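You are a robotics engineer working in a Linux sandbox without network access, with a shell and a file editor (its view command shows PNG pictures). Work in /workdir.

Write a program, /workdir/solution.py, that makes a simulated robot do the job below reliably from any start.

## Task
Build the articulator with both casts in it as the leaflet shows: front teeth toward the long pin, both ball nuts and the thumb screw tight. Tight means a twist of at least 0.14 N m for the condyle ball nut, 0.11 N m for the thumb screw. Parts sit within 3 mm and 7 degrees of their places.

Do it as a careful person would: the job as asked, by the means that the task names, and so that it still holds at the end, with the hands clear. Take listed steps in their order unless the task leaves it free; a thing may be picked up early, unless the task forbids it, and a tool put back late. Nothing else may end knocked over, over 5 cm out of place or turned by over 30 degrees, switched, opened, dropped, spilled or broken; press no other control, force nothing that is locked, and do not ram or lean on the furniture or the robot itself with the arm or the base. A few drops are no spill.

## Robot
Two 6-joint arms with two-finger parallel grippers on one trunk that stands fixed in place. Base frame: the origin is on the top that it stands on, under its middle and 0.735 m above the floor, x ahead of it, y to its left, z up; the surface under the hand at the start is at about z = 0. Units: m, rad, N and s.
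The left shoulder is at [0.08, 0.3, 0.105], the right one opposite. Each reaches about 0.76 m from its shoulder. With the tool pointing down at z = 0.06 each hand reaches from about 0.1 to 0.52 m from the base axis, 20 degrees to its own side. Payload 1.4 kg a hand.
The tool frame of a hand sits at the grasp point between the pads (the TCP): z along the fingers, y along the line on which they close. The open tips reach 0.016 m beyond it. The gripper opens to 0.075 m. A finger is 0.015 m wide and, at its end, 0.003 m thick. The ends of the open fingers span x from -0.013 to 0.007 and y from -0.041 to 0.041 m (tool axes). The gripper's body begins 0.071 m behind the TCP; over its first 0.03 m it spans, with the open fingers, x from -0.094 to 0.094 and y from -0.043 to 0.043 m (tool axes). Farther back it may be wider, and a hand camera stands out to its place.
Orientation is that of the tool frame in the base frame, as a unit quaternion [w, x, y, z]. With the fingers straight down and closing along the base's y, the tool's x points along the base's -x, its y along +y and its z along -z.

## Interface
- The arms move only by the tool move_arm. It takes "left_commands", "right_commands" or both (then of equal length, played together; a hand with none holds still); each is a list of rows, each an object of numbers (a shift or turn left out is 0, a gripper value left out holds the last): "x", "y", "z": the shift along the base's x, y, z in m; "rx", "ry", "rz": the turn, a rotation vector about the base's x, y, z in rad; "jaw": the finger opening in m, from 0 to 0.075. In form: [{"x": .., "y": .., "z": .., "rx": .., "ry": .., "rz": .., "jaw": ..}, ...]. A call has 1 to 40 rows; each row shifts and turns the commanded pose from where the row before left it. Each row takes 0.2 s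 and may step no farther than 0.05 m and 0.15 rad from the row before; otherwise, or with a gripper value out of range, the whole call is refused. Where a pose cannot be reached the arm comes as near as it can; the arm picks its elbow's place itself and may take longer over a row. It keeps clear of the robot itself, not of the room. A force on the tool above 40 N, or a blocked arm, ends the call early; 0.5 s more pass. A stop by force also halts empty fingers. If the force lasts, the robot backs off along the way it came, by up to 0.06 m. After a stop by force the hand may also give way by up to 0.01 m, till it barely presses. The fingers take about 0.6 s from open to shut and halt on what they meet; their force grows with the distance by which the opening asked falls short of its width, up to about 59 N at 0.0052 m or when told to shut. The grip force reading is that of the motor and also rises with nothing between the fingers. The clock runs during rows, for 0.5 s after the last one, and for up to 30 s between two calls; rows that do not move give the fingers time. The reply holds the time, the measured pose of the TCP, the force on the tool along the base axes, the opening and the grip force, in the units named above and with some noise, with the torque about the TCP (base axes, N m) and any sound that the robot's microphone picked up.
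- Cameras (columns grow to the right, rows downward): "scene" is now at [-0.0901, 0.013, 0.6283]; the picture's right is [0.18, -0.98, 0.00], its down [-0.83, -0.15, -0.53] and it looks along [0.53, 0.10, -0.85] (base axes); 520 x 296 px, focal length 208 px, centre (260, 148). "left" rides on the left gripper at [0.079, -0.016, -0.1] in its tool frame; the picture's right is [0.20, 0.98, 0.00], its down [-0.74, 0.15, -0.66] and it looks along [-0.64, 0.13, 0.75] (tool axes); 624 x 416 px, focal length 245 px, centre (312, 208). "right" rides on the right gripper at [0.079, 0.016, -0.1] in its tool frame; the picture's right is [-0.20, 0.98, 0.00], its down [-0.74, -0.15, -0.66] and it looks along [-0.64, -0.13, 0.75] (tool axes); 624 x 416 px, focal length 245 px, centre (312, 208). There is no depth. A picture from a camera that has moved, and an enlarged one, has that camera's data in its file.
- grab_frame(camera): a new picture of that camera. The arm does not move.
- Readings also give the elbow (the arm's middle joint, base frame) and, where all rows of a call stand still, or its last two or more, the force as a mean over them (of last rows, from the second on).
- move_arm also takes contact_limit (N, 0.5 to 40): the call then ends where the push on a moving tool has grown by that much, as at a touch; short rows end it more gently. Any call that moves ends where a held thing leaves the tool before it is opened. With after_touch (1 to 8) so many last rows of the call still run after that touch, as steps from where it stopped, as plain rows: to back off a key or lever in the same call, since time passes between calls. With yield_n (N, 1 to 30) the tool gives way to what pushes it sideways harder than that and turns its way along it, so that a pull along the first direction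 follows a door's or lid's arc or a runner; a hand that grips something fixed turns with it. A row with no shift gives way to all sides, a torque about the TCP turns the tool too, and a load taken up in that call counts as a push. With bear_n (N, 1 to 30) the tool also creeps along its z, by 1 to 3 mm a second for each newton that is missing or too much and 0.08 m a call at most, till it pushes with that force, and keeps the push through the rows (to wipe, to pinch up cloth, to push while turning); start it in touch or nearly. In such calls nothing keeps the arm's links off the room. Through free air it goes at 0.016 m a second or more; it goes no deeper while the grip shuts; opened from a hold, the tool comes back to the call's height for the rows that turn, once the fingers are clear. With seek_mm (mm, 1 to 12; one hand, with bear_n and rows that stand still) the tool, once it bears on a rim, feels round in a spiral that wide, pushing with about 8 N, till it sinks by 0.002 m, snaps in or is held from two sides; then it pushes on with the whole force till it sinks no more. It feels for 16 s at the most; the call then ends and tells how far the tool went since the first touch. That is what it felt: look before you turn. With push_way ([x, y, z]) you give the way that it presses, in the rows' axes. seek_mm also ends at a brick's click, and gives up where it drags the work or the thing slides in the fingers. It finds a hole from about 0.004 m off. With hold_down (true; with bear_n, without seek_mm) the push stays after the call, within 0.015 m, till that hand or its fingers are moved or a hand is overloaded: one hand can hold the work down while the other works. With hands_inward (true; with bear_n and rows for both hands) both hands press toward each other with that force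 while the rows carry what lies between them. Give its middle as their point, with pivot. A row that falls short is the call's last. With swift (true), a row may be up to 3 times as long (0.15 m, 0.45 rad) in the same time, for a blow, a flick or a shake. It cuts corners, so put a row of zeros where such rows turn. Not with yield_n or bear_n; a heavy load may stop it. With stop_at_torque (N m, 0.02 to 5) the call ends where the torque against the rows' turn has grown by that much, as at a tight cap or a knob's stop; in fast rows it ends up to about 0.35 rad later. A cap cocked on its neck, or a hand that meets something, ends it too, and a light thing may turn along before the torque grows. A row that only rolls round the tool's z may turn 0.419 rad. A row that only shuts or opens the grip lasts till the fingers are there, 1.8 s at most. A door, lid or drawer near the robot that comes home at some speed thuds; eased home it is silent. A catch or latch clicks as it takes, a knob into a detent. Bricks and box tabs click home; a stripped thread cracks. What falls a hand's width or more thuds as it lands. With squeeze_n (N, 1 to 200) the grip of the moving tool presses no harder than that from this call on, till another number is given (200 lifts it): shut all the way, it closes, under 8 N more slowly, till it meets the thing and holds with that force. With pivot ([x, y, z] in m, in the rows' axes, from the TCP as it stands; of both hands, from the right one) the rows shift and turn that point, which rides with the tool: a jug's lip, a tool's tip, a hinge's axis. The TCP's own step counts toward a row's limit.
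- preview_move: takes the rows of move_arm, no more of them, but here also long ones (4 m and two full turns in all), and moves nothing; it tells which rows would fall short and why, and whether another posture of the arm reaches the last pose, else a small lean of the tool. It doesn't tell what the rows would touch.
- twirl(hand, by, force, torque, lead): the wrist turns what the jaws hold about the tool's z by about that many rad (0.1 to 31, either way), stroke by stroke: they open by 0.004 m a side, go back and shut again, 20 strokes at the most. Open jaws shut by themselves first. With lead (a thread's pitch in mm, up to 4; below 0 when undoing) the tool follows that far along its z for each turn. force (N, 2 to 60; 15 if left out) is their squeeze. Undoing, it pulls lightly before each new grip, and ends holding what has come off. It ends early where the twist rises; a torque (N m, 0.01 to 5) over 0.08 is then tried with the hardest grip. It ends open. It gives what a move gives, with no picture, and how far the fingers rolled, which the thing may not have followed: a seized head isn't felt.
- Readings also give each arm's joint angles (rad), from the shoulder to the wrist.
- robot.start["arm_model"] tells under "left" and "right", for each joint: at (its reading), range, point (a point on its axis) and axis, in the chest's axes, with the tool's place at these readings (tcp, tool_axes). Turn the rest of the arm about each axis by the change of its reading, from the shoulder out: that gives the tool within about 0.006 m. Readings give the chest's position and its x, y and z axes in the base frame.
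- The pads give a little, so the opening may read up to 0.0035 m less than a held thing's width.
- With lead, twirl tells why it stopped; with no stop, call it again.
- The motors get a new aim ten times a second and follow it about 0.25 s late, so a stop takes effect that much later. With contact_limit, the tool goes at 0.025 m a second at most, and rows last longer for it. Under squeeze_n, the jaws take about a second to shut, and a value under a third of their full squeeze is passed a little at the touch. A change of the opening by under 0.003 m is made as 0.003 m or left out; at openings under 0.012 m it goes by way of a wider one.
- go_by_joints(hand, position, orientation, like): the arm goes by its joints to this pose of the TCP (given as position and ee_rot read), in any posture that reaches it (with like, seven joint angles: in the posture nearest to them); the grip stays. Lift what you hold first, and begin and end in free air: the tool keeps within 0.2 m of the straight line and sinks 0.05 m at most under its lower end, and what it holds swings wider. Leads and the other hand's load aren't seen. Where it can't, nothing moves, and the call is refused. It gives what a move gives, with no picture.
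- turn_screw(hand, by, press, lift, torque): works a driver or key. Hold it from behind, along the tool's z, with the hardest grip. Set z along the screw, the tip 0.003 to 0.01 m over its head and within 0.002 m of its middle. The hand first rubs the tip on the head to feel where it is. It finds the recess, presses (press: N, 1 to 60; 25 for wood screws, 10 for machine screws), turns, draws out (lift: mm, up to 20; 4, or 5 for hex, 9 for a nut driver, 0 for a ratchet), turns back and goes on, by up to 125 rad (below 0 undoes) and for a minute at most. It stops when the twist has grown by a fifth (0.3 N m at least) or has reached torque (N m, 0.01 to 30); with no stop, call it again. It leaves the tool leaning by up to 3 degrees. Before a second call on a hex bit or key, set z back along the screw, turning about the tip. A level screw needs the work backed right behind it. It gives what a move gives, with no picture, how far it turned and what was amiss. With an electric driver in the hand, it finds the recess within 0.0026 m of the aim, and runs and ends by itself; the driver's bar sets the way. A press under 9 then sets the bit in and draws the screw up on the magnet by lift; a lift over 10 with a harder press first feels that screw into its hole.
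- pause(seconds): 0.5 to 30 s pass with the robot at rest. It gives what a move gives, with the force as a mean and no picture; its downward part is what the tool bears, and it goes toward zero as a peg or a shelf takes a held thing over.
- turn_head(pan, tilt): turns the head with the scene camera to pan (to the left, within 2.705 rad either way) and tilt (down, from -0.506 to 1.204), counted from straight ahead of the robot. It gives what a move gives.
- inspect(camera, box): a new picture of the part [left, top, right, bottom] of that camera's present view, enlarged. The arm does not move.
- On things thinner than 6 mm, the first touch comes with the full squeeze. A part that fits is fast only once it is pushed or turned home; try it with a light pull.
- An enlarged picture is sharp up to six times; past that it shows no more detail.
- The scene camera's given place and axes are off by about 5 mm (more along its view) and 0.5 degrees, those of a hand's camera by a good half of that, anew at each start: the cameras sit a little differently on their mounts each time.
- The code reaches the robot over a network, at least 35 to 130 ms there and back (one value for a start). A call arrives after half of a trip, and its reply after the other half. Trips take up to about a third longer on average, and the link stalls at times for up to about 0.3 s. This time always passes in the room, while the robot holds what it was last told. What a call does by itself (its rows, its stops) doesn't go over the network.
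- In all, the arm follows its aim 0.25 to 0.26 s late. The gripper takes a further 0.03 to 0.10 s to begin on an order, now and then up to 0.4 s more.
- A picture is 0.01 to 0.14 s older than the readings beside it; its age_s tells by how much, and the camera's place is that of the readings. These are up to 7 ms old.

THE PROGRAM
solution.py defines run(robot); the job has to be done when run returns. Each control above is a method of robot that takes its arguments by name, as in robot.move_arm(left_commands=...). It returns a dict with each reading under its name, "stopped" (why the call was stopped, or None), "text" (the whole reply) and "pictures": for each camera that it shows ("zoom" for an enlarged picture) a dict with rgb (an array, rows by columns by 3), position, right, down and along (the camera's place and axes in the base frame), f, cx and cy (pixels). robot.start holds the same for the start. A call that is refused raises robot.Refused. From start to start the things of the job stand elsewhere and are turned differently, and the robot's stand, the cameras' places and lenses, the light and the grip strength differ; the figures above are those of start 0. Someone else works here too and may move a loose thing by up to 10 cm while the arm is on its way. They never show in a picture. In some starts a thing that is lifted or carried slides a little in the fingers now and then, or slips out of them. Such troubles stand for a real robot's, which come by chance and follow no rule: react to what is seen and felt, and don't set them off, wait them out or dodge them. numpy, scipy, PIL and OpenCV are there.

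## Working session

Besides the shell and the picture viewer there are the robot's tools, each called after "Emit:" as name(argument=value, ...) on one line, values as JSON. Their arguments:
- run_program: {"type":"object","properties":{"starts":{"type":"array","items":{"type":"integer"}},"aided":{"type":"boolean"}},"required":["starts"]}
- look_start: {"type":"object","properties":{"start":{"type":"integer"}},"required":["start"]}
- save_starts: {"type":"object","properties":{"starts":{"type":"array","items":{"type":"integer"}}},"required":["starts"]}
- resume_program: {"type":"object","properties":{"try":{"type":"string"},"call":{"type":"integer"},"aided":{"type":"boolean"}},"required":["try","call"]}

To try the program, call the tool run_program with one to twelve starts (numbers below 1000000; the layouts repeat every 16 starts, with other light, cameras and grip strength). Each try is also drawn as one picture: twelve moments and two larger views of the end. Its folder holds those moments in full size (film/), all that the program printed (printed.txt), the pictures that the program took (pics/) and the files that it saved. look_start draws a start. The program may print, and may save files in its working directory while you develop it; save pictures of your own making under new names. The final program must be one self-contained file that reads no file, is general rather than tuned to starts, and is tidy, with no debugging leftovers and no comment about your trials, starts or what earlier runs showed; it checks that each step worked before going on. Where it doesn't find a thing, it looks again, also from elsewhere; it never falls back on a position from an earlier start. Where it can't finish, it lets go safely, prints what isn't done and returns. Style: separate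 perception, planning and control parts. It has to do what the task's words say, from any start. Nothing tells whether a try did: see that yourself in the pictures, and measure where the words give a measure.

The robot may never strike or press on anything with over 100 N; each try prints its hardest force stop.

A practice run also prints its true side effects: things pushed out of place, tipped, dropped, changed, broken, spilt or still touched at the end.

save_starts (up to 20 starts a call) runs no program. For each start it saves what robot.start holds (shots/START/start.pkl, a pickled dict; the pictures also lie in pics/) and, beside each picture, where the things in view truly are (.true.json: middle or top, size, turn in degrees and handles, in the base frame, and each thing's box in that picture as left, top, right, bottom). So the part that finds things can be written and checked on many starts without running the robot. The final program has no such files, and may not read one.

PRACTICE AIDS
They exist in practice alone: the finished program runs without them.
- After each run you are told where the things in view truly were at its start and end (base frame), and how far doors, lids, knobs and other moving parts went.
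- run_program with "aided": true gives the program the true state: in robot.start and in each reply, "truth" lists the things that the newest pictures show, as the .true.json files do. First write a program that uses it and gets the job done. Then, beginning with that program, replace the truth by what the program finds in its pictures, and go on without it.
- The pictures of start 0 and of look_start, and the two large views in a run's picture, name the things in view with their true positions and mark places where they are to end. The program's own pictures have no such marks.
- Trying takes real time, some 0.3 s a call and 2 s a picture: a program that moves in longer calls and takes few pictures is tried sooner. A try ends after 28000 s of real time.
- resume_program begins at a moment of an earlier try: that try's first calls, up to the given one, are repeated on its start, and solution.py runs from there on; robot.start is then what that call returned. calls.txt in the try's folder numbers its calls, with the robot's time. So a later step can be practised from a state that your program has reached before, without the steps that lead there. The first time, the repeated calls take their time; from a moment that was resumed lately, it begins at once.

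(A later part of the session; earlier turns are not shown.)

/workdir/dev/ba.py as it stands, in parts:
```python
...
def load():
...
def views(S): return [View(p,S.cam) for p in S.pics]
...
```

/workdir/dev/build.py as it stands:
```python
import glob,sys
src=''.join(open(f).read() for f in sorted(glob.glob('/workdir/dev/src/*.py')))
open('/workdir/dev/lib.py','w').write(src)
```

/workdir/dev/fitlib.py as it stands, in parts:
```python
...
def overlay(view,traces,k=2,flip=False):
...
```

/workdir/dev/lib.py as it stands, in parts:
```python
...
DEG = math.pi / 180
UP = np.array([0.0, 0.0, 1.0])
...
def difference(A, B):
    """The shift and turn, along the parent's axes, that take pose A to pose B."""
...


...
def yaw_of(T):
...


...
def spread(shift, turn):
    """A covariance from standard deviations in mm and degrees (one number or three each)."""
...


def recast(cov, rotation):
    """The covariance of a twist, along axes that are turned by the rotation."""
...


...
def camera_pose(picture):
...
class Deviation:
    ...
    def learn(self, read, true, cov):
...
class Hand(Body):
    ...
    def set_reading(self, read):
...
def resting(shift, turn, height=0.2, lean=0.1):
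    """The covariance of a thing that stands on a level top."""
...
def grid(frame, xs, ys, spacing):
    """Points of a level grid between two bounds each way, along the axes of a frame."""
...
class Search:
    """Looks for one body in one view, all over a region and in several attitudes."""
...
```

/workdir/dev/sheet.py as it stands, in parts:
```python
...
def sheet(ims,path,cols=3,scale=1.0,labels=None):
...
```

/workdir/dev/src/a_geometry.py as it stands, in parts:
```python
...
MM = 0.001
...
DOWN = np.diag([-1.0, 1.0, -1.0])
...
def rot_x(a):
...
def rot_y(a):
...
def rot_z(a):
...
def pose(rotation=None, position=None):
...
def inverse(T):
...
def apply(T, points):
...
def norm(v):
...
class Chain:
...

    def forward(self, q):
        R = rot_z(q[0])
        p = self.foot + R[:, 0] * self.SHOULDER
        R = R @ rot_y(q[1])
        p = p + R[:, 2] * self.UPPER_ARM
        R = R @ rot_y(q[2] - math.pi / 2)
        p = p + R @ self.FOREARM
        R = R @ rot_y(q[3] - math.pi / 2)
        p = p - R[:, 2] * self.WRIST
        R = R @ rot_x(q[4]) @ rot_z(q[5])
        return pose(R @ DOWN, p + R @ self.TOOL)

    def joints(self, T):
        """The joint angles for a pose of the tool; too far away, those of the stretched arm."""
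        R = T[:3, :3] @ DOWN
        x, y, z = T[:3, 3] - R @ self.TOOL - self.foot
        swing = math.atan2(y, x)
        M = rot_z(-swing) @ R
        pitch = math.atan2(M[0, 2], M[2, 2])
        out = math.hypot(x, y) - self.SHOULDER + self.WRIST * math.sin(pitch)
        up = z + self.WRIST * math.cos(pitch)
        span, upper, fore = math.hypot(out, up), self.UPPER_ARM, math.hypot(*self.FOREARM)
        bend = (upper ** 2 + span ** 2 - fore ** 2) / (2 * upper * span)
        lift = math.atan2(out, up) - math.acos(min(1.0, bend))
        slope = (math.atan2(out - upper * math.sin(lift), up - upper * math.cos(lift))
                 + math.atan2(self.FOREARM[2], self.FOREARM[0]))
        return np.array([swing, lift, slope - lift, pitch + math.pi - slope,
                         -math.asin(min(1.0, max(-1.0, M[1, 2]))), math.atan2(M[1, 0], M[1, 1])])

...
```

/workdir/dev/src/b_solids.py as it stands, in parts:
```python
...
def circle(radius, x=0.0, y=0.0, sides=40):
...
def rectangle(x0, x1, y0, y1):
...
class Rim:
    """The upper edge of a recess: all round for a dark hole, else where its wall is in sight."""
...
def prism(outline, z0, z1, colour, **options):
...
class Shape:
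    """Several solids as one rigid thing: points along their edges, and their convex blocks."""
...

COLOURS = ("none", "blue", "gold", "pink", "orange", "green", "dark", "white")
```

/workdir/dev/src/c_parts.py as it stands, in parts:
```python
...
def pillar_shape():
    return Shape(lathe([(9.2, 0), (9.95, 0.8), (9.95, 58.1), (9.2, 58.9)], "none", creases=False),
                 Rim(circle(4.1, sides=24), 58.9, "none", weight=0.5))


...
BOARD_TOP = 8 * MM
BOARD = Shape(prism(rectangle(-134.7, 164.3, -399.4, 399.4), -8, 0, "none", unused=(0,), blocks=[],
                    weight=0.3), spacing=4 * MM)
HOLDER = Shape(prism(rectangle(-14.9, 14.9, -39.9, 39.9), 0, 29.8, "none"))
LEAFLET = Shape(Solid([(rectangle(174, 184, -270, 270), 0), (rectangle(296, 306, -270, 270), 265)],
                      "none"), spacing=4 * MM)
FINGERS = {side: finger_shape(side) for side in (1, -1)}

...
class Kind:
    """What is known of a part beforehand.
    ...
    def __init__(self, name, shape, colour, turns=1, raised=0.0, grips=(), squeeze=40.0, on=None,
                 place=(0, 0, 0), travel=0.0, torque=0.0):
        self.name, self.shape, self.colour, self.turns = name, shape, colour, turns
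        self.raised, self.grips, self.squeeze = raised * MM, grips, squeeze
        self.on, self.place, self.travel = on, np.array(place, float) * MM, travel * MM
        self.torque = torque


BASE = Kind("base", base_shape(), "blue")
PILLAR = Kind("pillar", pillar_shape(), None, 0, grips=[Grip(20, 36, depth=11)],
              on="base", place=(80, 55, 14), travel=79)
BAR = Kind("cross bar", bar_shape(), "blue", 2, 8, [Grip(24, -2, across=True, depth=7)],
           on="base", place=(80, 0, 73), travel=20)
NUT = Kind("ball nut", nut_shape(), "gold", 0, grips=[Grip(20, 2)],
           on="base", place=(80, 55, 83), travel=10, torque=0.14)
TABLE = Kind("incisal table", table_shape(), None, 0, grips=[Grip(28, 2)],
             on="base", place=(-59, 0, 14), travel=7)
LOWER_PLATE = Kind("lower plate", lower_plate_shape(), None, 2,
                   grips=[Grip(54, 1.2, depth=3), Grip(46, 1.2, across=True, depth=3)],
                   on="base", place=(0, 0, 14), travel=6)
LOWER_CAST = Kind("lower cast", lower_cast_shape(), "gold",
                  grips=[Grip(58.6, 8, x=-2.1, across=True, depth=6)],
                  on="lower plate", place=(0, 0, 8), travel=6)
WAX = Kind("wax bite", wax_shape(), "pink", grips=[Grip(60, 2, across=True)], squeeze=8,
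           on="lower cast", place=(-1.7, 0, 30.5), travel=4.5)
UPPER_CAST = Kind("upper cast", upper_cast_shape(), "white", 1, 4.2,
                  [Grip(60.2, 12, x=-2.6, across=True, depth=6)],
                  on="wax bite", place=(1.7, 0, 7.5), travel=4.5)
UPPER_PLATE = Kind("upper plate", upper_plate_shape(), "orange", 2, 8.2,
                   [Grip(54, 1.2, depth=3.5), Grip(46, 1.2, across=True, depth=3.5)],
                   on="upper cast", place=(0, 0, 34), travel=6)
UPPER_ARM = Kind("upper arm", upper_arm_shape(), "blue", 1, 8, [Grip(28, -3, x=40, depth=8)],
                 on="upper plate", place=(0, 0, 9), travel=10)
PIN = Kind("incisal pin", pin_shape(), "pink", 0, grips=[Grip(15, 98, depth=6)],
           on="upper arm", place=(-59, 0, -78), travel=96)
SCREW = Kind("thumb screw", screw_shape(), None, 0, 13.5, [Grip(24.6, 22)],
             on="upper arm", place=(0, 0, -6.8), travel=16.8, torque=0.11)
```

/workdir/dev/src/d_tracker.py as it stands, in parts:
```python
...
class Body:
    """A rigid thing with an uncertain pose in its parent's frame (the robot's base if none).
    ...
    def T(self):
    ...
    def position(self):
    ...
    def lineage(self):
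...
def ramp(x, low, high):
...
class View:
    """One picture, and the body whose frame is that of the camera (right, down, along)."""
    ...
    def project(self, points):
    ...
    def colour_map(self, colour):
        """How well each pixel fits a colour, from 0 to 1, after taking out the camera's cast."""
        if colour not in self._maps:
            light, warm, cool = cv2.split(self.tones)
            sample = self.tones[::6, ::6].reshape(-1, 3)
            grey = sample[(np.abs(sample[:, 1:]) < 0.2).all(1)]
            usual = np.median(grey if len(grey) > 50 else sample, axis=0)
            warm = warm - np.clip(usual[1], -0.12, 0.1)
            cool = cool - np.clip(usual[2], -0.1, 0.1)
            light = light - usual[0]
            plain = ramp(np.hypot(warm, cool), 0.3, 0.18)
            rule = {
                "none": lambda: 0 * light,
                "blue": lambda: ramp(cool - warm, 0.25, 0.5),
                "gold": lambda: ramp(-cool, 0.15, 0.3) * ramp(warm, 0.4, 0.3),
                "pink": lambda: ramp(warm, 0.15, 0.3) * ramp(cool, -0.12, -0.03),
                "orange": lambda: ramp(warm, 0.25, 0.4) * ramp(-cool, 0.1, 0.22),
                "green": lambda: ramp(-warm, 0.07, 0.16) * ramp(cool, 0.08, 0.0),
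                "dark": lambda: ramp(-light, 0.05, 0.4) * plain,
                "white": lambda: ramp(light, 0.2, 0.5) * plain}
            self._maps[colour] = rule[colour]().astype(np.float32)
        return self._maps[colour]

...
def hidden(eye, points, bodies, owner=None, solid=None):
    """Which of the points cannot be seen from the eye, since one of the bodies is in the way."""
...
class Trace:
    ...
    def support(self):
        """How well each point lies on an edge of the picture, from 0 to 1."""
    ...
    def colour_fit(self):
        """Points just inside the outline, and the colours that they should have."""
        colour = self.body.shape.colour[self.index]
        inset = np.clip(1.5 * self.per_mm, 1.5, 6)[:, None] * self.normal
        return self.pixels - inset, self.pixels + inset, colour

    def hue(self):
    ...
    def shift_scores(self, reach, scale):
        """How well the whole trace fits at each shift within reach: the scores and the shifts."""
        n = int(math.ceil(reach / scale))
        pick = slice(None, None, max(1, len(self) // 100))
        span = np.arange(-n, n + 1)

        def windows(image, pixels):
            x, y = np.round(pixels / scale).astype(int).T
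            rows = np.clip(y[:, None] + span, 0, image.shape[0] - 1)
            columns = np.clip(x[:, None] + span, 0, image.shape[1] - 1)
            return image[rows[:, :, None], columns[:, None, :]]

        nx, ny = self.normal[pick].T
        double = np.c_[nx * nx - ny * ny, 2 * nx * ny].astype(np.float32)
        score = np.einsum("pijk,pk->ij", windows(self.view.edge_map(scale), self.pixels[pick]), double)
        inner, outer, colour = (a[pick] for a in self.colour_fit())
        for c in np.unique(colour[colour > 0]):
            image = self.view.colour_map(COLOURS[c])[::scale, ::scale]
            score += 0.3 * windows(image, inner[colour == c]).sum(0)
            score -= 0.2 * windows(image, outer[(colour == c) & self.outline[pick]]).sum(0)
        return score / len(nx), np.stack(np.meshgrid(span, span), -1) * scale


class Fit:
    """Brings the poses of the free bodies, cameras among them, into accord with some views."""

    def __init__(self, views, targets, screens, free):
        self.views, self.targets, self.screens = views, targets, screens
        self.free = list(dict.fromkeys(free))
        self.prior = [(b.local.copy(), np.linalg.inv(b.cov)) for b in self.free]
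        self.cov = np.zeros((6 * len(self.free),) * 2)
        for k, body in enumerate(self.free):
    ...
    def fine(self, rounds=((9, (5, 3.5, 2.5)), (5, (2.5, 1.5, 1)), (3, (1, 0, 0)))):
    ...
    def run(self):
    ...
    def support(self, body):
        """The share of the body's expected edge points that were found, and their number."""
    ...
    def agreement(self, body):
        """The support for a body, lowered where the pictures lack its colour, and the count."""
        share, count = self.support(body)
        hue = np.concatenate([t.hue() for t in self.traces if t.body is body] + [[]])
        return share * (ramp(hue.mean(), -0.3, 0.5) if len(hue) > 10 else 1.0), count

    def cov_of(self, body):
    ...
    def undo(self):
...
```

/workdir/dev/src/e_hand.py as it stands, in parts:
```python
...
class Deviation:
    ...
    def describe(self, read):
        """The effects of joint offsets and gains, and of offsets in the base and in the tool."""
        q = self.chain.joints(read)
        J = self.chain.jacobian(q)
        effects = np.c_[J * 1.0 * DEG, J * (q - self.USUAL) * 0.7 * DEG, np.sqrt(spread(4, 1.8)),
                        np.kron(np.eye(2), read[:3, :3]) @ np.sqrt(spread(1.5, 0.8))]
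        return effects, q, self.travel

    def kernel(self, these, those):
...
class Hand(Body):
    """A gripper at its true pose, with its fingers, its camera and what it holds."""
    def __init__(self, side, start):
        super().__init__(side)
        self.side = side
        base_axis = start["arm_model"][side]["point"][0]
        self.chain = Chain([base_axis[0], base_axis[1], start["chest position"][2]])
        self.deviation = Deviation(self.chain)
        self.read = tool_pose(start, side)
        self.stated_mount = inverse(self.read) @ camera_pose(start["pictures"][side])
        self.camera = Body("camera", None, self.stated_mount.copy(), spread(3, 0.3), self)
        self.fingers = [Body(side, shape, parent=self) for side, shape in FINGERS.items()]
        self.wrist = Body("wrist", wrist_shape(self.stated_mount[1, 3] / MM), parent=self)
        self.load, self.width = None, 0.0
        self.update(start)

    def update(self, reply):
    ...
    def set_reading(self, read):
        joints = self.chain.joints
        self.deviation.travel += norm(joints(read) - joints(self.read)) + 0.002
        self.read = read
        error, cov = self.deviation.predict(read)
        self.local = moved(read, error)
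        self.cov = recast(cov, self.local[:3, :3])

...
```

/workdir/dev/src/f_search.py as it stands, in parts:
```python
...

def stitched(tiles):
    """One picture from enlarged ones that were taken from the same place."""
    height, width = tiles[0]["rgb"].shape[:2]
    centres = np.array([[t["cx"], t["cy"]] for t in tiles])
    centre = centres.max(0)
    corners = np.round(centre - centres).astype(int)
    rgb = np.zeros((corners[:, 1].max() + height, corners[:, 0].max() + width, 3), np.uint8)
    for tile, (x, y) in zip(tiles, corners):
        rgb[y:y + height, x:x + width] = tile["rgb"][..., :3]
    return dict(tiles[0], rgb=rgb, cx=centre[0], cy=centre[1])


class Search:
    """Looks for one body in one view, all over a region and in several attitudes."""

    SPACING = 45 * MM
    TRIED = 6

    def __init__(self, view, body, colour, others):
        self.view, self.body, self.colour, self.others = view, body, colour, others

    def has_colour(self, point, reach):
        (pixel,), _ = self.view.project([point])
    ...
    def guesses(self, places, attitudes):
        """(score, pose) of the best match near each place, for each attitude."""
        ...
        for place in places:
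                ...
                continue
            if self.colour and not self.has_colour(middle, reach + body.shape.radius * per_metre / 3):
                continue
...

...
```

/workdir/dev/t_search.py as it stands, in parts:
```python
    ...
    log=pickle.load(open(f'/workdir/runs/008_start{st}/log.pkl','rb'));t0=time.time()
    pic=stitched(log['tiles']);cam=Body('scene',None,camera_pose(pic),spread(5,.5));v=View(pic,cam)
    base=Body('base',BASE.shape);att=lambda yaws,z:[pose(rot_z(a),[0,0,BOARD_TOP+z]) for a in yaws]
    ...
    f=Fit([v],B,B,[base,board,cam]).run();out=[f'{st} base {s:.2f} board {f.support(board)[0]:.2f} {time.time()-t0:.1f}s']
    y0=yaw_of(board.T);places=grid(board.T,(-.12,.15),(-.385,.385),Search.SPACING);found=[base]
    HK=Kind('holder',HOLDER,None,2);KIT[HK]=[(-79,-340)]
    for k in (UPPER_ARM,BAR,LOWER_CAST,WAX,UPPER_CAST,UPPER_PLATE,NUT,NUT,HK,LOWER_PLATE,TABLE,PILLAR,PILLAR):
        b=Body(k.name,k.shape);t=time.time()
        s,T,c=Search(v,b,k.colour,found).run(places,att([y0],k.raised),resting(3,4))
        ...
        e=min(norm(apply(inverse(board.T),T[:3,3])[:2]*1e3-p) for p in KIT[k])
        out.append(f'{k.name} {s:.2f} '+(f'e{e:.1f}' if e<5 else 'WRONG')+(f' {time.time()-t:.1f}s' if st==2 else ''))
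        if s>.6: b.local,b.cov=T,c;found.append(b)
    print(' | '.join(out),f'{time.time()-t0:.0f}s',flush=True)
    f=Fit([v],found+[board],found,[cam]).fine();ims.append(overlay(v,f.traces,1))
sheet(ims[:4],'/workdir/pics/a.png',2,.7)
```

View /workdir/pics/a.png

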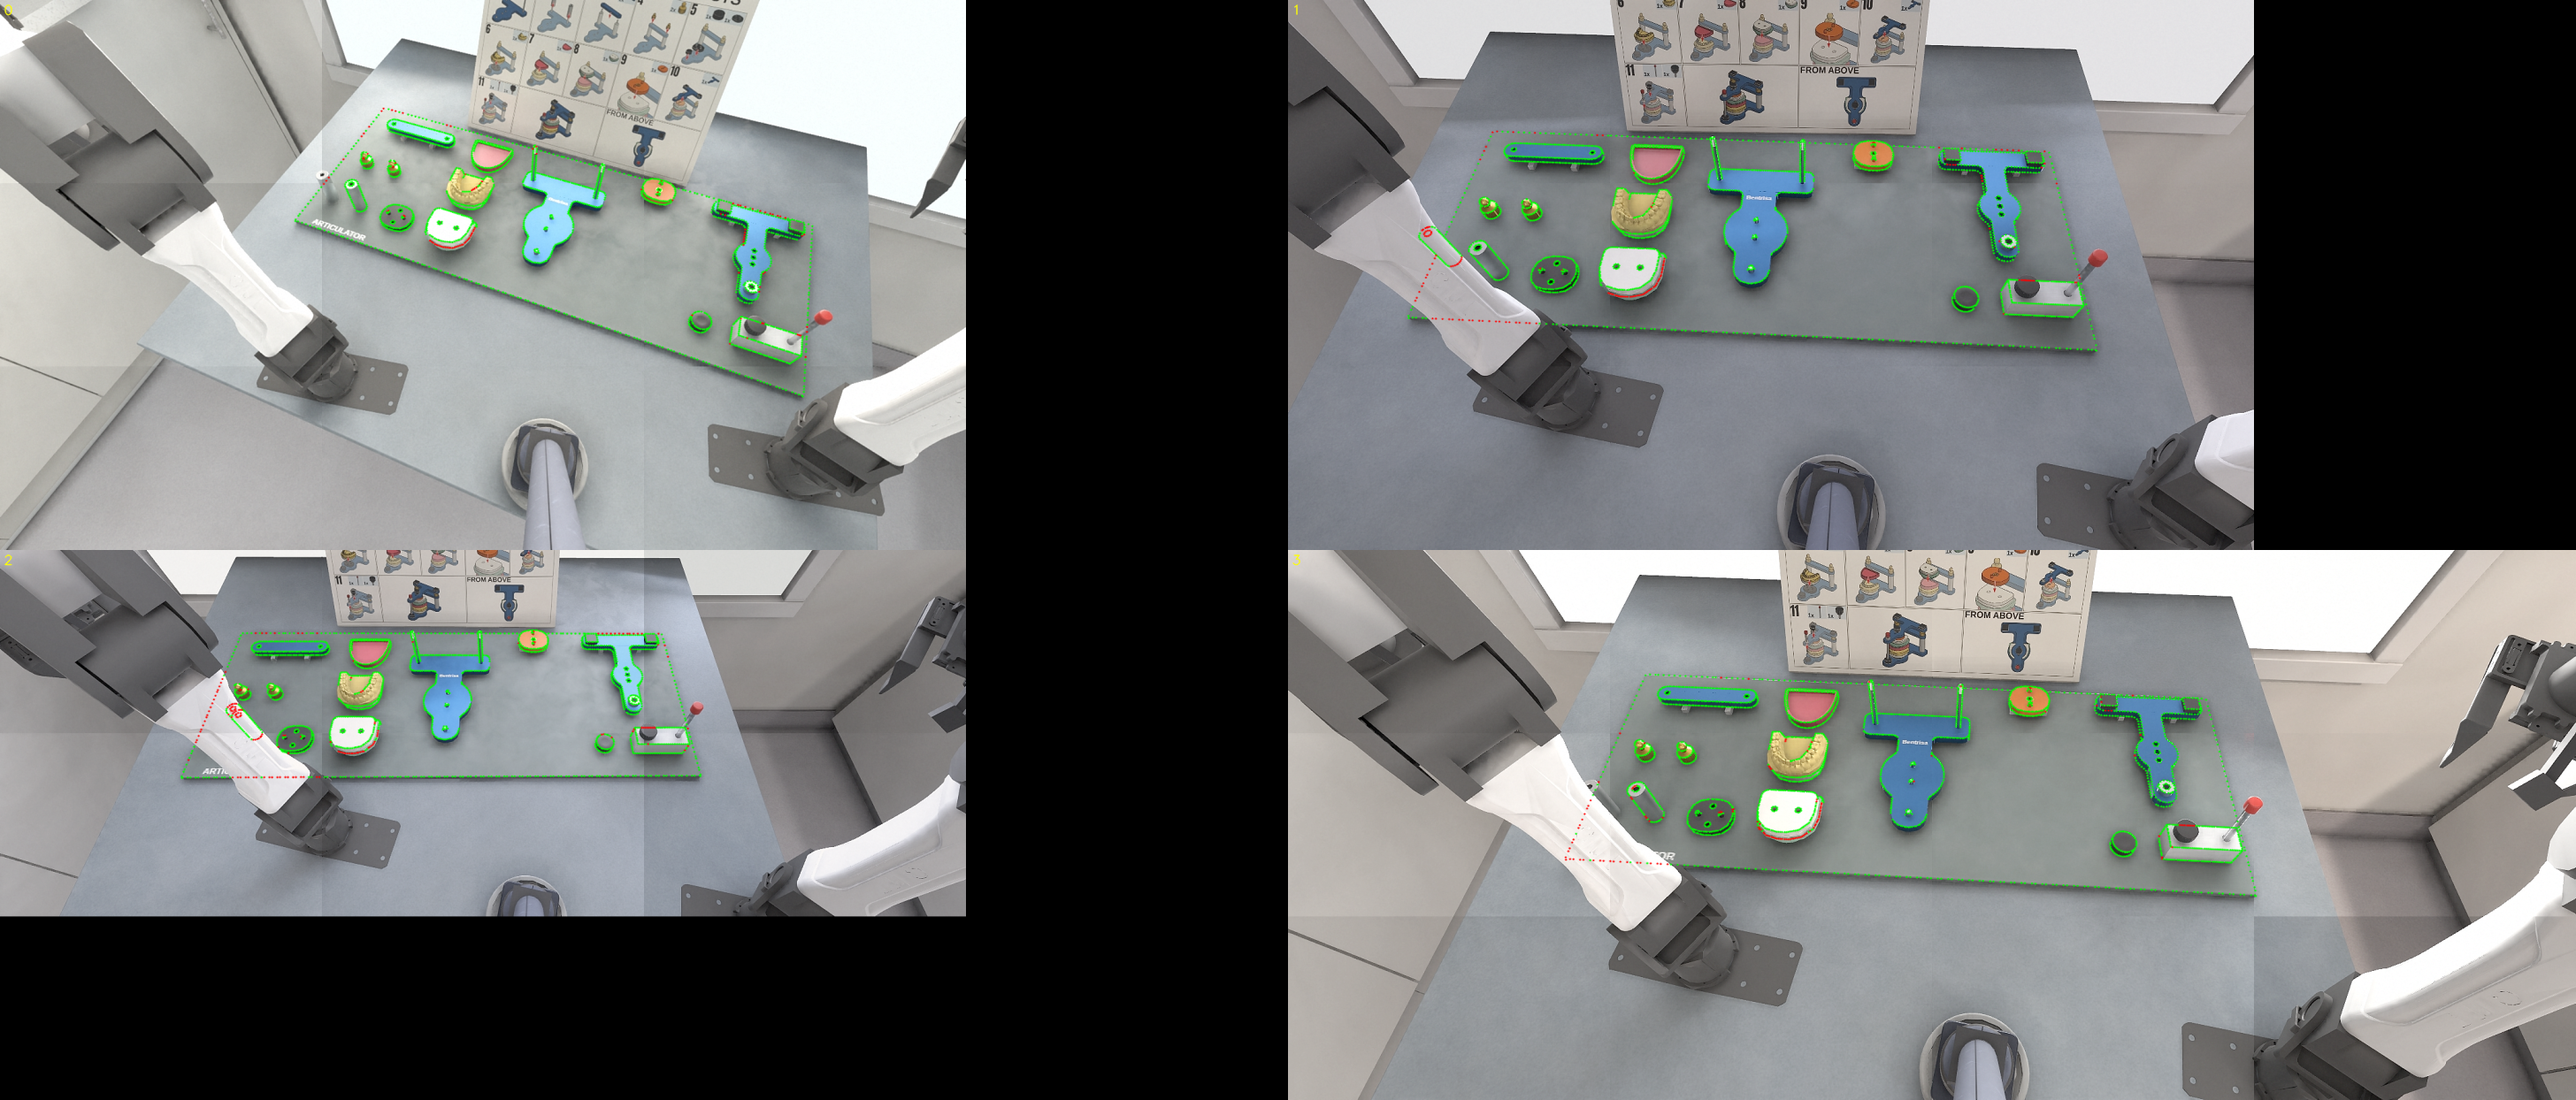

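```bash
cd /workdir/dev; python3 - <<'E'
s=open('src/a_geometry.py').read()
old=s[s.index('    def forward(self, q):'):s.index('    def joints(self, T):')]
new='''    def frames(self, q):
        """The poses of the shoulder, the upper arm, the forearm and the tool."""
        shoulder = pose(rot_z(q[0]), self.foot)
        upper = shoulder @ pose(rot_y(q[1]), [self.SHOULDER, 0, 0])
        fore = upper @ pose(rot_y(q[2] - math.pi / 2), [0, 0, self.UPPER_ARM])
        wrist = fore @ pose(rot_y(q[3] - math.pi / 2), self.FOREARM)
        flange = wrist @ pose(rot_x(q[4]) @ rot_z(q[5]), [0, 0, -self.WRIST])
        return shoulder, upper, fore, flange @ pose(DOWN, self.TOOL)

    def forward(self, q):
        return self.frames(q)[-1]

'''
s=s.replace(old,new);open('src/a_geometry.py','w').write(s)
s=open('src/b_solids.py').read()
s=s.replace('COLOURS = ("none", "blue", "gold", "pink", "orange", "green", "dark", "white")','COLOURS = ("none", "blue", "gold", "pink", "orange", "green", "hollow", "dark", "white")')
open('src/b_solids.py','w').write(s)
s=open('src/c_parts.py').read()
s=s.replace('Rim(circle(4.1, sides=24), 58.9, "none", weight=0.5)','Rim(circle(4.1, sides=24), 58.9, "hollow", weight=0.5)')
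s=s.replace('''FINGERS = {''','''LINKS = [Shape(prism(rectangle(*b[:4]), *b[4:], "none"), spacing=6 * MM) for b in
         [(-40, 55, -42, 42, -105, 35), (-38, 38, -42, 42, 0, 300), (0, 285, -42, 42, -30, 100)]]
FINGERS = {''')
open('src/c_parts.py','w').write(s)
s=open('src/d_tracker.py').read()
s=s.replace('''                "dark": lambda''','''                "hollow": lambda: ramp(cv2.blur(light, (15, 15)) - light, 0.05, 0.3),
                "dark": lambda''')
s=s.replace('''        inset = np.clip(1.5 * self.per_mm, 1.5, 6)[:, None] * self.normal
''','''        inset = np.clip(1.5 * self.per_mm, 1.5, 6)[:, None] * self.normal
        inset[colour == COLOURS.index("hollow")] *= -1.5
''')
s=s.replace("if len(hue) > 10 else 1.0","if len(hue) > 4 else 1.0")
open('src/d_tracker.py','w').write(s)
s=open('src/e_hand.py').read()
s=s.replace('''        self.load, self.width = None, 0.0
''','''        self.links = [Body("link", shape) for shape in LINKS]
        self.load, self.width = None, 0.0
''')
s=s.replace('''        joints = self.chain.joints
        self.deviation.travel += norm(joints(read) - joints(self.read)) + 0.002
        self.read = read
''','''        q = self.chain.joints(read)
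        self.deviation.travel += norm(q - self.chain.joints(self.read)) + 0.002
        self.read = read
        for link, frame in zip(self.links, self.chain.frames(q)):
            link.local = frame
''')
open('src/e_hand.py','w').write(s)
s=open('src/f_search.py').read()
old=s[s.index('def stitched(tiles):'):s.index('class Search:')]
new='''def stitched(whole, tiles):
    """One picture from enlarged parts of a whole one, with the exposure of that."""
    height, width = whole["rgb"].shape[:2]
    zoom = tiles[0]["f"] / whole["f"]
    centres = np.array([[t["cx"], t["cy"]] for t in tiles])
    centre = centres.max(0)
    corners = np.round(centre - centres).astype(int)
    rgb = np.zeros((corners[:, 1].max() + height, corners[:, 0].max() + width, 3), np.uint8)
    for tile, (x, y) in zip(tiles, corners):
        small = cv2.resize(tile["rgb"][..., :3], None, fx=1 / zoom, fy=1 / zoom,
                           interpolation=cv2.INTER_AREA)
        left, top = round(whole["cx"] - tile["cx"] / zoom), round(whole["cy"] - tile["cy"] / zoom)
        same = whole["rgb"][top:top + small.shape[0], left:left + small.shape[1], :3]
        gain = np.median((same + 1.0) / (small + 1.0))
        rgb[y:y + height, x:x + width] = np.minimum(tile["rgb"][..., :3] * gain + 0.5, 255)
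    return dict(tiles[0], rgb=rgb, cx=centre[0], cy=centre[1])


'''
s=s.replace(old,new)
s=s.replace('''    def __init__(self, view, body, colour, others):
        self.view, self.body, self.colour, self.others = view, body, colour, others
''','''    def __init__(self, view, body, colour, others):
        self.view, self.body, self.colour, self.others = view, body, colour, others
        self.robot = [b for b in others if b.cov is None]
''')
s=s.replace('''            if self.colour and not''','''            if hidden(view.camera.position, middle[None], self.robot)[0]:
                continue
            if self.colour and not''')
open('src/f_search.py','w').write(s)
s=open('t_search.py').read()
s=s.replace("stitched(log['tiles'])","stitched(log['full'],log['tiles'])").replace("found=[base]\n","found=[base]\n    for side in('left','right'):\n        h=Hand(side,log['start']);h.update(log['r']);found+=h.links+[h.wrist]\n")
s=s.replace("f'e{e:.1f}' if e<5 else 'WRONG'","f'e{e:.1f}' if e<5 else f'WRONG{apply(inverse(board.T),T[:3,3])[:2]*1e3}'").replace("print(' | '.join(out)","print(' | '.join(out[:1]+out[-2:])").replace("Fit([v],found+[board],found","Fit([v],[b for b in found if b.cov is not None]+[board],found")
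open('t_search.py','w').write(s)
E
python3 build.py; export OMP_NUM_THREADS=1 OPENBLAS_NUM_THREADS=1; python3 t_search.py 2 3 4 6 7 8 9 10 11 12 13 14
```

```text
2 base 0.99 board 0.88 1.5s | pillar 0.98 e0.9 0.4s | pillar 0.61 WRONG[ 172.8 -104.1] 0.3s 5s
3 base 1.00 board 0.80 1.7s | pillar 0.57 WRONG[ 87.1 157.6] | pillar 0.57 WRONG[ 87.1 157.6] 6s
4 base 0.99 board 0.75 1.5s | pillar 0.69 WRONG[ -32.6 -298. ] | pillar 0.55 WRONG[ 180.4 -105.2] 5s
6 base 0.98 board 0.85 1.7s | pillar 0.83 e1.4 | pillar 0.60 WRONG[ 185.  -131.4] 5s
7 base 0.99 board 0.89 1.0s | pillar 0.95 e1.2 | pillar 0.40 e4.4 4s
8 base 0.99 board 0.88 1.5s | pillar 0.96 e1.0 | pillar 0.64 e4.1 5s
9 base 0.98 board 0.96 1.7s | pillar 0.66 WRONG[ -30.6 -299.7] | pillar 0.34 WRONG[-75.6 305.8] 6s
10 base 0.99 board 0.77 1.6s | pillar 0.62 WRONG[ 173.3 -107.4] | pillar 0.54 WRONG[ -31.7 -297.2] 5s
11 base 0.97 board 0.80 1.6s | pillar 0.60 WRONG[ -32.4 -298.6] | pillar 0.58 WRONG[ 180.5 -130.3] 5s
12 base 0.99 board 0.85 1.5s | pillar 0.92 e1.0 | pillar 0.58 WRONG[  78.9 -343.7] 5s
13 base 0.99 board 0.79 1.6s | pillar 0.85 e0.4 | pillar 0.57 WRONG[ -32.3 -296.6] 5s
14 base 0.97 board 0.81 1.6s | pillar 0.55 WRONG[ -32.9 -297.7] | pillar 0.55 WRONG[ -32.9 -297.7] 5s
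```

```bash
cd /workdir/dev; python3 - <<'E'
s=open('src/d_tracker.py').read()
old=s[s.index('        for c in np.unique(colour[colour > 0]):'):s.index('class Fit:')]
new='''        score /= len(nx)
        colours = np.unique(colour[colour > 0])
        for c in colours:
            image = self.view.colour_map(COLOURS[c])[::scale, ::scale]
            own = colour == c
            fit = windows(image, inner[own]).sum(0)
            fit -= 0.7 * windows(image, outer[own & self.outline[pick]]).sum(0)
            score += 0.3 * fit / (max(3, own.sum()) * len(colours))
        return score, np.stack(np.meshgrid(span, span), -1) * scale


'''
s=s.replace(old,new);open('src/d_tracker.py','w').write(s)
E
cat > src/g_scene.py <<'E'


class Unfinished(Exception):
    """The job cannot go on."""


class Part(Body):
    """One part of the kit.  `pose_known` tells whether the latest clear view showed it there."""

    def __init__(self, kind, side=1):
        super().__init__(kind.name, kind.shape)
        self.kind = kind
        self.place = kind.place * [1, side, 1]
        self.pose_known = self.fitted = False


class Scene:
    """Where the parts and the hands are, as the cameras tell."""

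    FOUND, CONFIRMED, MISSED = 0.78, 0.6, 0.42
    WORK_AREA = ((0.1, 0.6), (-0.42, 0.68))
    BOARD_AREA = ((-0.125, 0.155), (-0.385, 0.385))

    def __init__(self, robot, hands):
        self.robot, self.hands = robot, hands
        self.board = Body("board", BOARD)
        self.leaflet = Body("leaflet", LEAFLET, parent=self.board)
        self.holder = Part(Kind("holder", HOLDER, None, 2))
        self.base = Part(BASE)
        self.parts = [Part(kind, side) for kind, side in (
            (PILLAR, -1), (PILLAR, 1), (BAR, 1), (NUT, -1), (NUT, 1), (TABLE, 1), (LOWER_PLATE, 1),
            (LOWER_CAST, 1), (WAX, 1), (UPPER_CAST, 1), (UPPER_PLATE, 1), (UPPER_ARM, 1), (PIN, 1),
            (SCREW, 1))]
        self.head_error = np.eye(4)
        self.head_cov = spread(5, 0.5)

    def named(self, name):
        return next(p for p in [self.base] + self.parts if p.name == name)

    def things(self):
        return [p for p in [self.base, self.holder] + self.parts if p.pose_known]

    def robot_parts(self, viewer=None):
        out = []
        for hand in self.hands:
            out += hand.fingers + ([] if hand is viewer else [hand.wrist] + hand.links)
        return out

    # ---- the scene camera

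    def overview(self, points, zoom=4):
        """An enlarged view of the part of the scene camera's picture that holds the points."""
        whole = self.robot.grab_frame(camera="scene")["pictures"]["scene"]
        stated = Body("head", None, camera_pose(whole))
        camera = Body("scene camera", None, self.head_error.copy(), self.head_cov, stated)
        size = np.array(whole["rgb"].shape[1::-1])
        pixels = np.clip(View(whole, camera).project(points)[0], 0, size)
        tile = size // zoom
        count = np.maximum(1, np.ceil(np.ptp(pixels, axis=0) / tile).astype(int))
        middle = (pixels.min(0) + pixels.max(0)) / 2
        corner = np.clip(middle - count * tile / 2, 0, size - count * tile).astype(int)
        boxes = [np.r_[corner + tile * [i, j], corner + tile * [i + 1, j + 1]].tolist()
                 for i in range(count[0]) for j in range(count[1])]
        tiles = [self.robot.inspect(camera="scene", box=box)["pictures"]["zoom"] for box in boxes]
        return View(stitched(whole, tiles), camera)

    def search(self, view, part, places, headings, heights, cov, viewer=None):
        """Looks for a part that stands upright, and takes it as found if the match is clear."""
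        attitudes = [pose(rot_z(a), [0, 0, z]) for a in headings for z in heights]
        others = [p for p in self.things() if p is not part] + self.robot_parts(viewer)
        share, T, cov = Search(view, part, part.kind.colour, others).run(places, attitudes, cov)
        if share >= self.FOUND * part.kind.clarity:
            part.local, part.cov, part.pose_known = T, cov + resting(1, 0.5), True
        return part.pose_known

    def find_board(self, view):
        """Finds the base, the board that it stands on, and how the scene camera truly sits."""
        base, board = self.base, self.board
        places = grid(np.eye(4), *self.WORK_AREA, Search.SPACING)
        if not any(self.search(view, base, places, np.arange(a, b, 7) * DEG, [BOARD_TOP],
                               resting(4, 4, 5, 0.5)) for a, b in ((-21, 22), (25, 339))):
            return False
        base.local = pose(rot_z(yaw_of(base.T)), np.r_[base.position[:2], BOARD_TOP])
        base.cov = resting(5, 2, 0.05, 0.01)
        Fit([view], [base], [base], [base, view.camera]).run()
        board.local, board.cov = base.local.copy(), resting(8, 2, 0.05, 0.01)
        fit = Fit([view], [base, board], [base] + self.robot_parts(),
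                  [base, board, view.camera]).run()
        self.head_error, self.head_cov = view.camera.local, spread(0.7, 0.08)
        base.cov, board.cov = resting(0.5, 0.2), resting(0.3, 0.05, 0.05, 0.01)
        return fit.support(board)[0] > 0.5

    def find_kit(self, view, viewer=None):
        """Looks all over the board for the parts that have not been found yet."""
        places = grid(self.board.T, *self.BOARD_AREA, Search.SPACING)
        heading = yaw_of(self.board.T)
        standing = [p for p in self.parts if p.kind not in (PIN, SCREW)]
        for part in sorted([self.holder] + standing, key=lambda p: p.kind.colour is None):
            if not part.pose_known:
                self.search(view, part, places, [heading], [BOARD_TOP + part.kind.raised],
                            resting(3, 4), viewer)
        if self.holder.pose_known:
            sockets = apply(self.holder.T, [[0, 25 * MM, 0], [0, -25 * MM, 0]])
            for part in self.parts:
                if part not in standing and not part.pose_known:
                    self.try_sockets(view, part, sockets, viewer)

    def try_sockets(self, view, part, sockets, viewer):
        """Tries a part that waits in the holder in each of its holes."""
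        others = self.things() + self.robot_parts(viewer)
        tries = []
        for socket in sockets:
            part.local = pose(self.board.T[:3, :3], socket + part.kind.raised * UP)
            part.cov = resting(1.5, 0.1, 0.4, 1.5)
            fit = Fit([view], [part], others + [part], [part]).run()
            tries.append((fit.agreement(part)[0], part.local, fit.cov_of(part)))
        share, part.local, cov = max(tries, key=lambda t: t[0])
        part.cov, part.pose_known = cov + resting(1, 0.1, 0.2, 0.7), share >= self.CONFIRMED

    # ---- the hand cameras

    def calibrate(self, hand, pictures):
        """Finds how a hand's camera sits on its mount, from pictures of its own fingers."""
        fit = Fit([View(p, hand.camera) for p in pictures], hand.fingers, hand.fingers,
                  [hand.camera]).run()
        if min(fit.support(f)[0] for f in hand.fingers) < self.CONFIRMED:
            fit.undo()
        else:
            hand.camera.cov = fit.cov_of(hand.camera) + spread(0.3, 0.05)

    def close_up(self, hand, view, points, most=4.0):
        """An enlarged picture from a hand's camera that holds the points."""
        pixels = np.clip(view.project(points)[0], 0, view.size)
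        zoom = np.clip((view.size / (np.ptp(pixels, axis=0) + 12)).min(), 1.5, most)
        half = view.size / zoom / 2
        middle = np.clip((pixels.min(0) + pixels.max(0)) / 2, half, view.size - half)
        box = np.r_[middle - half, middle + half].round().astype(int).tolist()
        return self.robot.inspect(camera=hand.side, box=box)["pictures"]["zoom"]

    def look(self, hand, *details):
        """Brings the hand and all that its camera shows up to date.

        Each detail is a body with some points of it, of which an enlarged picture is taken too.
        """
        picture = self.robot.grab_frame(camera=hand.side)["pictures"][hand.side]
        hand.set_reading(camera_pose(picture) @ inverse(hand.stated_mount))
        things = self.things()
        fit = Fit([View(picture, hand.camera)], things + [self.board],
                  things + self.robot_parts(hand), [hand, self.board] + things).run()
        for body, points in details:
            close = self.close_up(hand, fit.views[0], apply(body.T, points))
            fit.views.append(View(close, hand.camera))
        if details:
            fit.fine()
        self.take_in(fit, hand)
        return fit

    def take_in(self, fit, hand):
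        """Keeps what a fit has shown clearly, and takes back the rest."""
        verdicts = {body: fit.agreement(body) for body in self.things()}
        anchors = sum(share * count for body, (share, count) in verdicts.items()
                      if share > self.CONFIRMED and hand not in body.lineage())
        fit.trusted = anchors > 60
        for body, (before, _) in zip(fit.free, fit.prior):
            share, count = verdicts.get(body, (1.0, math.inf))
            if (fit.trusted or body is hand.load) and share > self.MISSED and count >= 12:
                body.cov = fit.cov_of(body) + (0 if body is hand else spread(0.15, 0.08))
            else:
                body.local = before
        if fit.trusted:
            hand.deviation.learn(hand.read, hand.T, recast(hand.cov, hand.T[:3, :3].T))
E
python3 - <<'E'
s=open('/workdir/dev/src/c_parts.py').read()
s=s.replace("place=(0, 0, 0), travel=0.0, torque=0.0):","place=(0, 0, 0), travel=0.0, torque=0.0, clarity=1.0):").replace("        self.torque = torque\n","        self.torque, self.clarity = torque, clarity\n").replace('on="wax bite", place=(1.7, 0, 7.5), travel=4.5)','on="wax bite", place=(1.7, 0, 7.5), travel=4.5, clarity=0.8)')
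open('/workdir/dev/src/c_parts.py','w').write(s)
E
python3 build.py; cat > t_scene.py <<'E'
from fitlib import *
import sys,time
np.set_printoptions(precision=1,suppress=True,linewidth=170)
KIT={PILLAR:[(-70,365),(-70,310)],BAR:[(115,290)],TABLE:[(-79,-255)],LOWER_PLATE:[(-70,240)],LOWER_CAST:[(20,150)],WAX:[(108.3,150)],UPPER_CAST:[(-75,140)],UPPER_PLATE:[(133,-150)],UPPER_ARM:[(50.5,-310)],NUT:[(20,350),(20,295)],PIN:[(-79,-365)],SCREW:[(-79,-315)]}
class R:
    def grab_frame(s,camera): return dict(pictures={camera:s.pic})
ims=[];U=np.array([1e3]*3+[57.3]*3)
for st in map(int,sys.argv[1:]):
    log=pickle.load(open(f'/workdir/runs/008_start{st}/log.pkl','rb'));t0=time.time()
    H={s:Hand(s,log['start']) for s in('left','right')};r=R();S=Scene(r,list(H.values()))
    for s,h in H.items(): S.calibrate(h,[log['start']['pictures'][s]]);h.update(log['r'])
    pic=stitched(log['full'],log['tiles']);v=View(pic,Body('scene',None,np.eye(4),spread(5,.5),Body('h',None,camera_pose(pic))))
    ok=S.find_board(v);S.find_kit(v);miss=lambda:[p.name for p in S.parts if not p.pose_known]
    err=lambda:np.array([min(norm(apply(inverse(S.base.T),p.position)[:2]*1e3-q) for q in KIT[p.kind]) if p.pose_known else -1 for p in S.parts])
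    print(st,ok,miss(),err(),f'{time.time()-t0:.0f}s')
    for k,(side,rep,pic) in enumerate(log['shots']):
        for h in H.values(): h.update(rep)
        r.pic=pic;h=H[side];pred=h.T;t=time.time();f=S.look(h);m0=miss()
        if m0 and f.trusted: S.find_kit(f.views[0],h)
        low={b.name:round(f.agreement(b)[0],2) for b in S.things() if f.agreement(b)[1]>25 and f.agreement(b)[0]<.7}
        if st in(2,4) or low or m0: print('  ',k,side,f.trusted,difference(pred,h.T)*U,low,m0,miss(),f'{time.time()-t:.1f}s')
        if st==4: ims.append(overlay(f.views[0],f.traces,1,True))
    print('   end',err())
sheet(ims,'/workdir/pics/a.png',3)
E
export OMP_NUM_THREADS=1 OPENBLAS_NUM_THREADS=1; python3 t_scene.py 2 3 4 6 7 8 9 10 11 12 13 14
```

```text
2 True [] [1.  2.1 0.7 1.  1.6 0.7 0.6 0.1 0.3 0.6 0.6 0.7 1.2 1.4] 6s
   0 left False [ 0.2 -0.4 -0.3 -0.1  0.1  0. ] {} [] [] 0.1s
   1 right True [13.1 -2.4 -5.5  1.5  4.1  1.3] {} [] [] 0.2s
   2 left True [  2.6 -12.8  -4.8  -0.7   2.    0.5] {'lower plate': 0.68} [] [] 0.2s
   3 left True [ 4.2  0.3  1.1  1.1 -0.8  0.1] {'cross bar': np.float64(0.51)} [] [] 0.4s
   4 left True [ 4.1 -1.3  0.1  0.3 -0.7 -0.3] {'cross bar': np.float64(0.56), 'upper cast': np.float64(0.31)} [] [] 0.5s
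   5 right True [ -2.6 -15.6  -3.3  -2.3  -0.9   0.2] {'cross bar': np.float64(0.61), 'upper cast': np.float64(0.53)} [] [] 0.4s
   end [0.5 0.6 0.2 0.6 0.7 0.7 0.1 0.5 0.5 0.1 0.4 0.5 1.  1.6]
3 True ['pillar', 'pillar'] [-1.  -1.   0.3  0.3  0.4  1.4  0.4  0.2  0.2  0.4  0.1  0.5  1.3  2.1] 6s
   0 left False [-0.2 -0.  -0.3 -0.1 -0.   0.1] {'cross bar': np.float64(0.0)} ['pillar', 'pillar'] ['pillar', 'pillar'] 0.1s
   1 right False [ 0.2  0.1  0.1  0.1 -0.1  0.1] {} ['pillar', 'pillar'] ['pillar', 'pillar'] 0.1s
   2 left True [-3.   0.7  0.8  0.4 -1.   2. ] {} ['pillar', 'pillar'] [] 0.5s
   end [0.1 0.2 1.5 1.2 1.3 1.5 0.1 0.7 0.5 0.3 0.4 0.7 1.2 2. ]
4 True ['pillar', 'pillar', 'ball nut'] [-1.  -1.   0.2  0.4 -1.   1.   0.2  0.4  0.3  0.3  0.7  0.6  1.2  2.2] 5s
   0 left False [-0.5 -0.5 -0.4 -0.2  0.   0.2] {} ['pillar', 'pillar', 'ball nut'] ['pillar', 'pillar', 'ball nut'] 0.1s
   1 right False [ 0.6  0.1  0.2  0.  -0.1 -0. ] {} ['pillar', 'pillar', 'ball nut'] ['pillar', 'pillar', 'ball nut'] 0.1s
   2 left True [-2.5 15.9  5.3  2.8 -3.9  0.6] {} ['pillar', 'pillar', 'ball nut'] ['pillar'] 0.6s
   3 left True [ 0.3 -9.5 -0.4 -1.3 -0.2  0.1] {'upper cast': np.float64(0.44)} ['pillar'] [] 0.6s
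   4 left True [-6.  -3.1 -1.2 -0.2  0.9  0.5] {} [] [] 0.4s
   5 right True [-6.7  8.7 -1.5 -2.   0.8  0. ] {'base': np.float64(0.4), 'upper plate': np.float64(0.41)} [] [] 0.3s
   end [0.6 0.5 0.8 0.5 0.7 1.4 0.3 0.3 0.8 0.5 0.5 2.8 1.8 2.2]
6 True ['pillar'] [ 0.2 -1.   0.3  0.3  0.3  1.   0.4  0.2  0.1  0.4  0.8  1.   2.7  1. ] 7s
   0 left False [-0.3  0.   0.4  0.  -0.   0. ] {} ['pillar'] ['pillar'] 0.1s
   1 right False [-0.2  0.2 -0.1 -0.   0.   0.1] {'upper arm': np.float64(0.0)} ['pillar'] ['pillar'] 0.1s
   2 left True [  2.6 -10.4  -4.4  -0.5   0.3   0. ] {} ['pillar'] [] 0.5s
   end [0.6 0.6 0.8 0.8 0.6 1.3 0.5 0.2 0.2 1.  0.5 0.2 1.5 1.3]
7 True ['pillar'] [ 1.  -1.   1.1  2.5  0.9  1.5  0.8  0.   0.7  0.7  0.7  1.1  2.5  1.4] 5s
   0 left False [-0.1 -0.3 -0.1 -0.2 -0.  -0.1] {} ['pillar'] ['pillar'] 0.1s
   1 right True [ 3.6 -0.5 -0.5  0.8  2.3 -2.7] {} ['pillar'] ['pillar'] 0.3s
   2 left True [-5.9  0.  -2.5 -0.1  0.3  0.7] {} ['pillar'] [] 0.4s
   3 left True [ 0.8 -3.   1.4  0.3 -0.4  0.2] {'cross bar': np.float64(0.68)} [] [] 0.3s
   4 left True [-0.8 -2.9 -0.5  0.5 -0.5  0.3] {'upper cast': np.float64(0.58)} [] [] 0.5s
   5 right True [-5.1 -8.3 -3.5 -1.4 -0.9 -0.1] {'cross bar': np.float64(0.52), 'wax bite': np.float64(0.65), 'upper cast': np.float64(0.62)} [] [] 0.4s
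   end [0.3 0.3 0.4 1.4 0.3 1.4 0.2 0.2 0.2 0.5 0.5 0.8 1.9 2.3]
8 True ['pillar'] [ 0.8 -1.   0.4  0.7  0.4  1.3  0.8  0.2  0.3  0.8  0.4  0.7  2.3  2.1] 6s
   0 left False [ 0.1  0.1  0.1  0.1 -0.1  0.1] {} ['pillar'] ['pillar'] 0.1s
   1 right False [ 0.1  0.4  0.2  0.1 -0.1  0. ] {} ['pillar'] ['pillar'] 0.1s
   2 left True [-11.4   6.3   1.    0.7  -0.9   2.6] {} ['pillar'] [] 0.4s
   3 left True [-1.  -5.6 -0.2 -0.2 -0.3  0.2] {'cross bar': np.float64(0.69)} [] [] 0.3s
   4 left True [-3.1 -2.7  0.1  0.   0.3  0.6] {'cross bar': np.float64(0.68), 'upper cast': np.float64(0.48)} [] [] 0.5s
   end [1.5 1.6 1.  0.7 0.9 0.5 0.8 0.1 0.5 0.6 0.5 0.7 0.9 1.3]
9 True ['pillar', 'pillar'] [-1.  -1.   0.7  0.9  1.   1.   0.8  0.3  0.4  0.8  0.6  0.8  2.9  1.8] 6s
   0 left False [ 0.1 -0.  -0.5 -0.  -0.1 -0. ] {} ['pillar', 'pillar'] ['pillar', 'pillar'] 0.1s
   1 right False [-0.5 -0.  -0.3  0.1  0.   0.1] {} ['pillar', 'pillar'] ['pillar', 'pillar'] 0.1s
   2 left True [-6.   9.1 10.2  2.  -3.8  6.9] {} ['pillar', 'pillar'] [] 0.4s
   4 left True [-6.5 -5.  -1.5  0.4  0.9  1. ] {'upper cast': np.float64(0.39)} [] [] 0.4s
   5 right True [ 5.9  2.9 -2.  -0.2  0.6  0.8] {'cross bar': np.float64(0.6)} [] [] 0.3s
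   end [1.2 1.1 0.8 0.7 0.8 0.6 0.4 0.2 0.7 0.1 1.1 0.3 0.7 1.9]
10 True ['pillar', 'pillar', 'ball nut'] [-1.  -1.   0.8  0.9 -1.   0.7  0.7  0.2  0.4  0.6  0.7  0.8  1.3  0.8] 6s
   0 left False [-0.4  0.  -0.2  0.   0.   0. ] {} ['pillar', 'pillar', 'ball nut'] ['pillar', 'pillar', 'ball nut'] 0.1s
   1 right False [-0.3  0.3  0.   0.1 -0.  -0.1] {} ['pillar', 'pillar', 'ball nut'] ['pillar', 'pillar', 'ball nut'] 0.1s
   2 left True [-3.2  9.4  2.5  2.5 -1.4  0. ] {} ['pillar', 'pillar', 'ball nut'] ['pillar', 'pillar'] 0.7s
   3 left True [ 2.6 -4.9 -0.6 -0.2 -1.  -0.2] {} ['pillar', 'pillar'] ['pillar', 'pillar'] 0.7s
   4 left True [-1.8 -3.5 -1.5  0.2 -0.   0.5] {} ['pillar', 'pillar'] ['pillar', 'pillar'] 0.8s
   5 right True [ 5.3 -3.4  0.1 -2.7 -0.5  2.3] {} ['pillar', 'pillar'] ['pillar', 'pillar'] 0.6s
   end [-1.  -1.   0.8  0.4  0.3  0.5  0.2  0.3  1.2  0.2  0.6  0.7  0.9  0.5]
11 True ['pillar', 'pillar'] [-1.  -1.   0.5  0.7  0.8  1.   0.6  0.1  0.4  0.6  0.4  0.7  1.   1.2] 6s
   0 left False [ 0.2  0.   0.1 -0.1 -0.   0.1] {'cross bar': np.float64(0.14)} ['pillar', 'pillar'] ['pillar', 'pillar'] 0.1s
   1 right False [-0.3  0.2 -0.2  0.1 -0.1 -0. ] {} ['pillar', 'pillar'] ['pillar', 'pillar'] 0.1s
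   2 left True [ 0.1 -0.1 -4.3 -2.5  1.3  1.2] {} ['pillar', 'pillar'] [] 0.6s
   end [1.3 0.9 1.1 1.1 1.2 1.2 0.8 0.5 1.1 0.3 0.5 0.7 1.8 2.2]
12 True ['pillar'] [ 0.8 -1.   0.7  0.6  0.3  1.2  0.3  0.4  0.4  0.5  0.1  0.7  2.5  2.6] 5s
   0 left False [ 0.2  0.5  0.  -0.1  0.1  0. ] {} ['pillar'] ['pillar'] 0.1s
   1 right False [-0.2  0.2 -0.2 -0.1 -0.1  0.1] {} ['pillar'] ['pillar'] 0.1s
   2 left True [ 9.1 -4.3 -2.2 -2.9 -0.9  3.8] {} ['pillar'] ['pillar'] 0.4s
   3 left True [-1.4  0.7 -0.5  1.   0.4  0.1] {} ['pillar'] [] 0.5s
   4 left True [1.1 3.6 0.7 0.3 0.6 0. ] {'upper cast': np.float64(0.65)} [] [] 0.5s
   end [0.5 0.4 2.  1.9 1.7 1.2 0.8 1.1 1.5 0.1 1.2 0.7 1.1 1.8]
13 True ['pillar'] [ 0.7 -1.   0.2  0.2  0.2  0.8  0.2  0.2  0.1  0.3  0.4  0.3  0.9  1.3] 6s
   0 left False [-0.2  0.2 -0.  -0.1 -0.   0. ] {} ['pillar'] ['pillar'] 0.1s
   1 right False [-0.2  0.   0.   0.  -0.1 -0. ] {} ['pillar'] ['pillar'] 0.1s
   2 left True [-2.3 -6.9 -3.4 -2.2  0.5  1.9] {} ['pillar'] [] 0.5s
   4 left True [-0.4  0.3  0.1  0.3  0.   0. ] {'upper cast': np.float64(0.67)} [] [] 0.5s
   end [0.5 0.3 1.  1.  0.9 1.2 0.4 0.4 1.  0.5 0.6 0.3 1.1 1.4]
14 True ['pillar', 'pillar'] [-1.  -1.   1.1  0.9  1.1  0.6  0.8  0.3  0.7  0.5  0.6  0.7  0.5  0.2] 6s
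   0 left False [ 0.3 -0.  -0.1 -0.1 -0.1 -0. ] {} ['pillar', 'pillar'] ['pillar', 'pillar'] 0.1s
   1 right False [ 0.1  0.2  0.1  0.1 -0.  -0.1] {} ['pillar', 'pillar'] ['pillar', 'pillar'] 0.1s
   2 left True [-18.9  16.2   4.1   2.9   0.3   1.2] {} ['pillar', 'pillar'] ['pillar'] 0.5s
   3 left True [ 0.5 -4.9 -0.9 -0.2 -0.8 -0. ] {} ['pillar'] [] 0.5s
   4 left True [-4.1 -3.5 -0.3 -0.2 -0.1  0.8] {'upper cast': np.float64(0.59)} [] [] 0.4s
   5 right True [-4.9 17.1 -2.1 -1.9  1.1 -1.1] {'base': np.float64(0.35), 'wax bite': np.float64(0.43), 'upper plate': np.float64(0.35)} [] [] 0.3s
   end [0.3 0.6 1.4 1.1 1.2 1.6 0.9 0.8 1.1 0.1 0.7 6.4 2.1 1.7]
```

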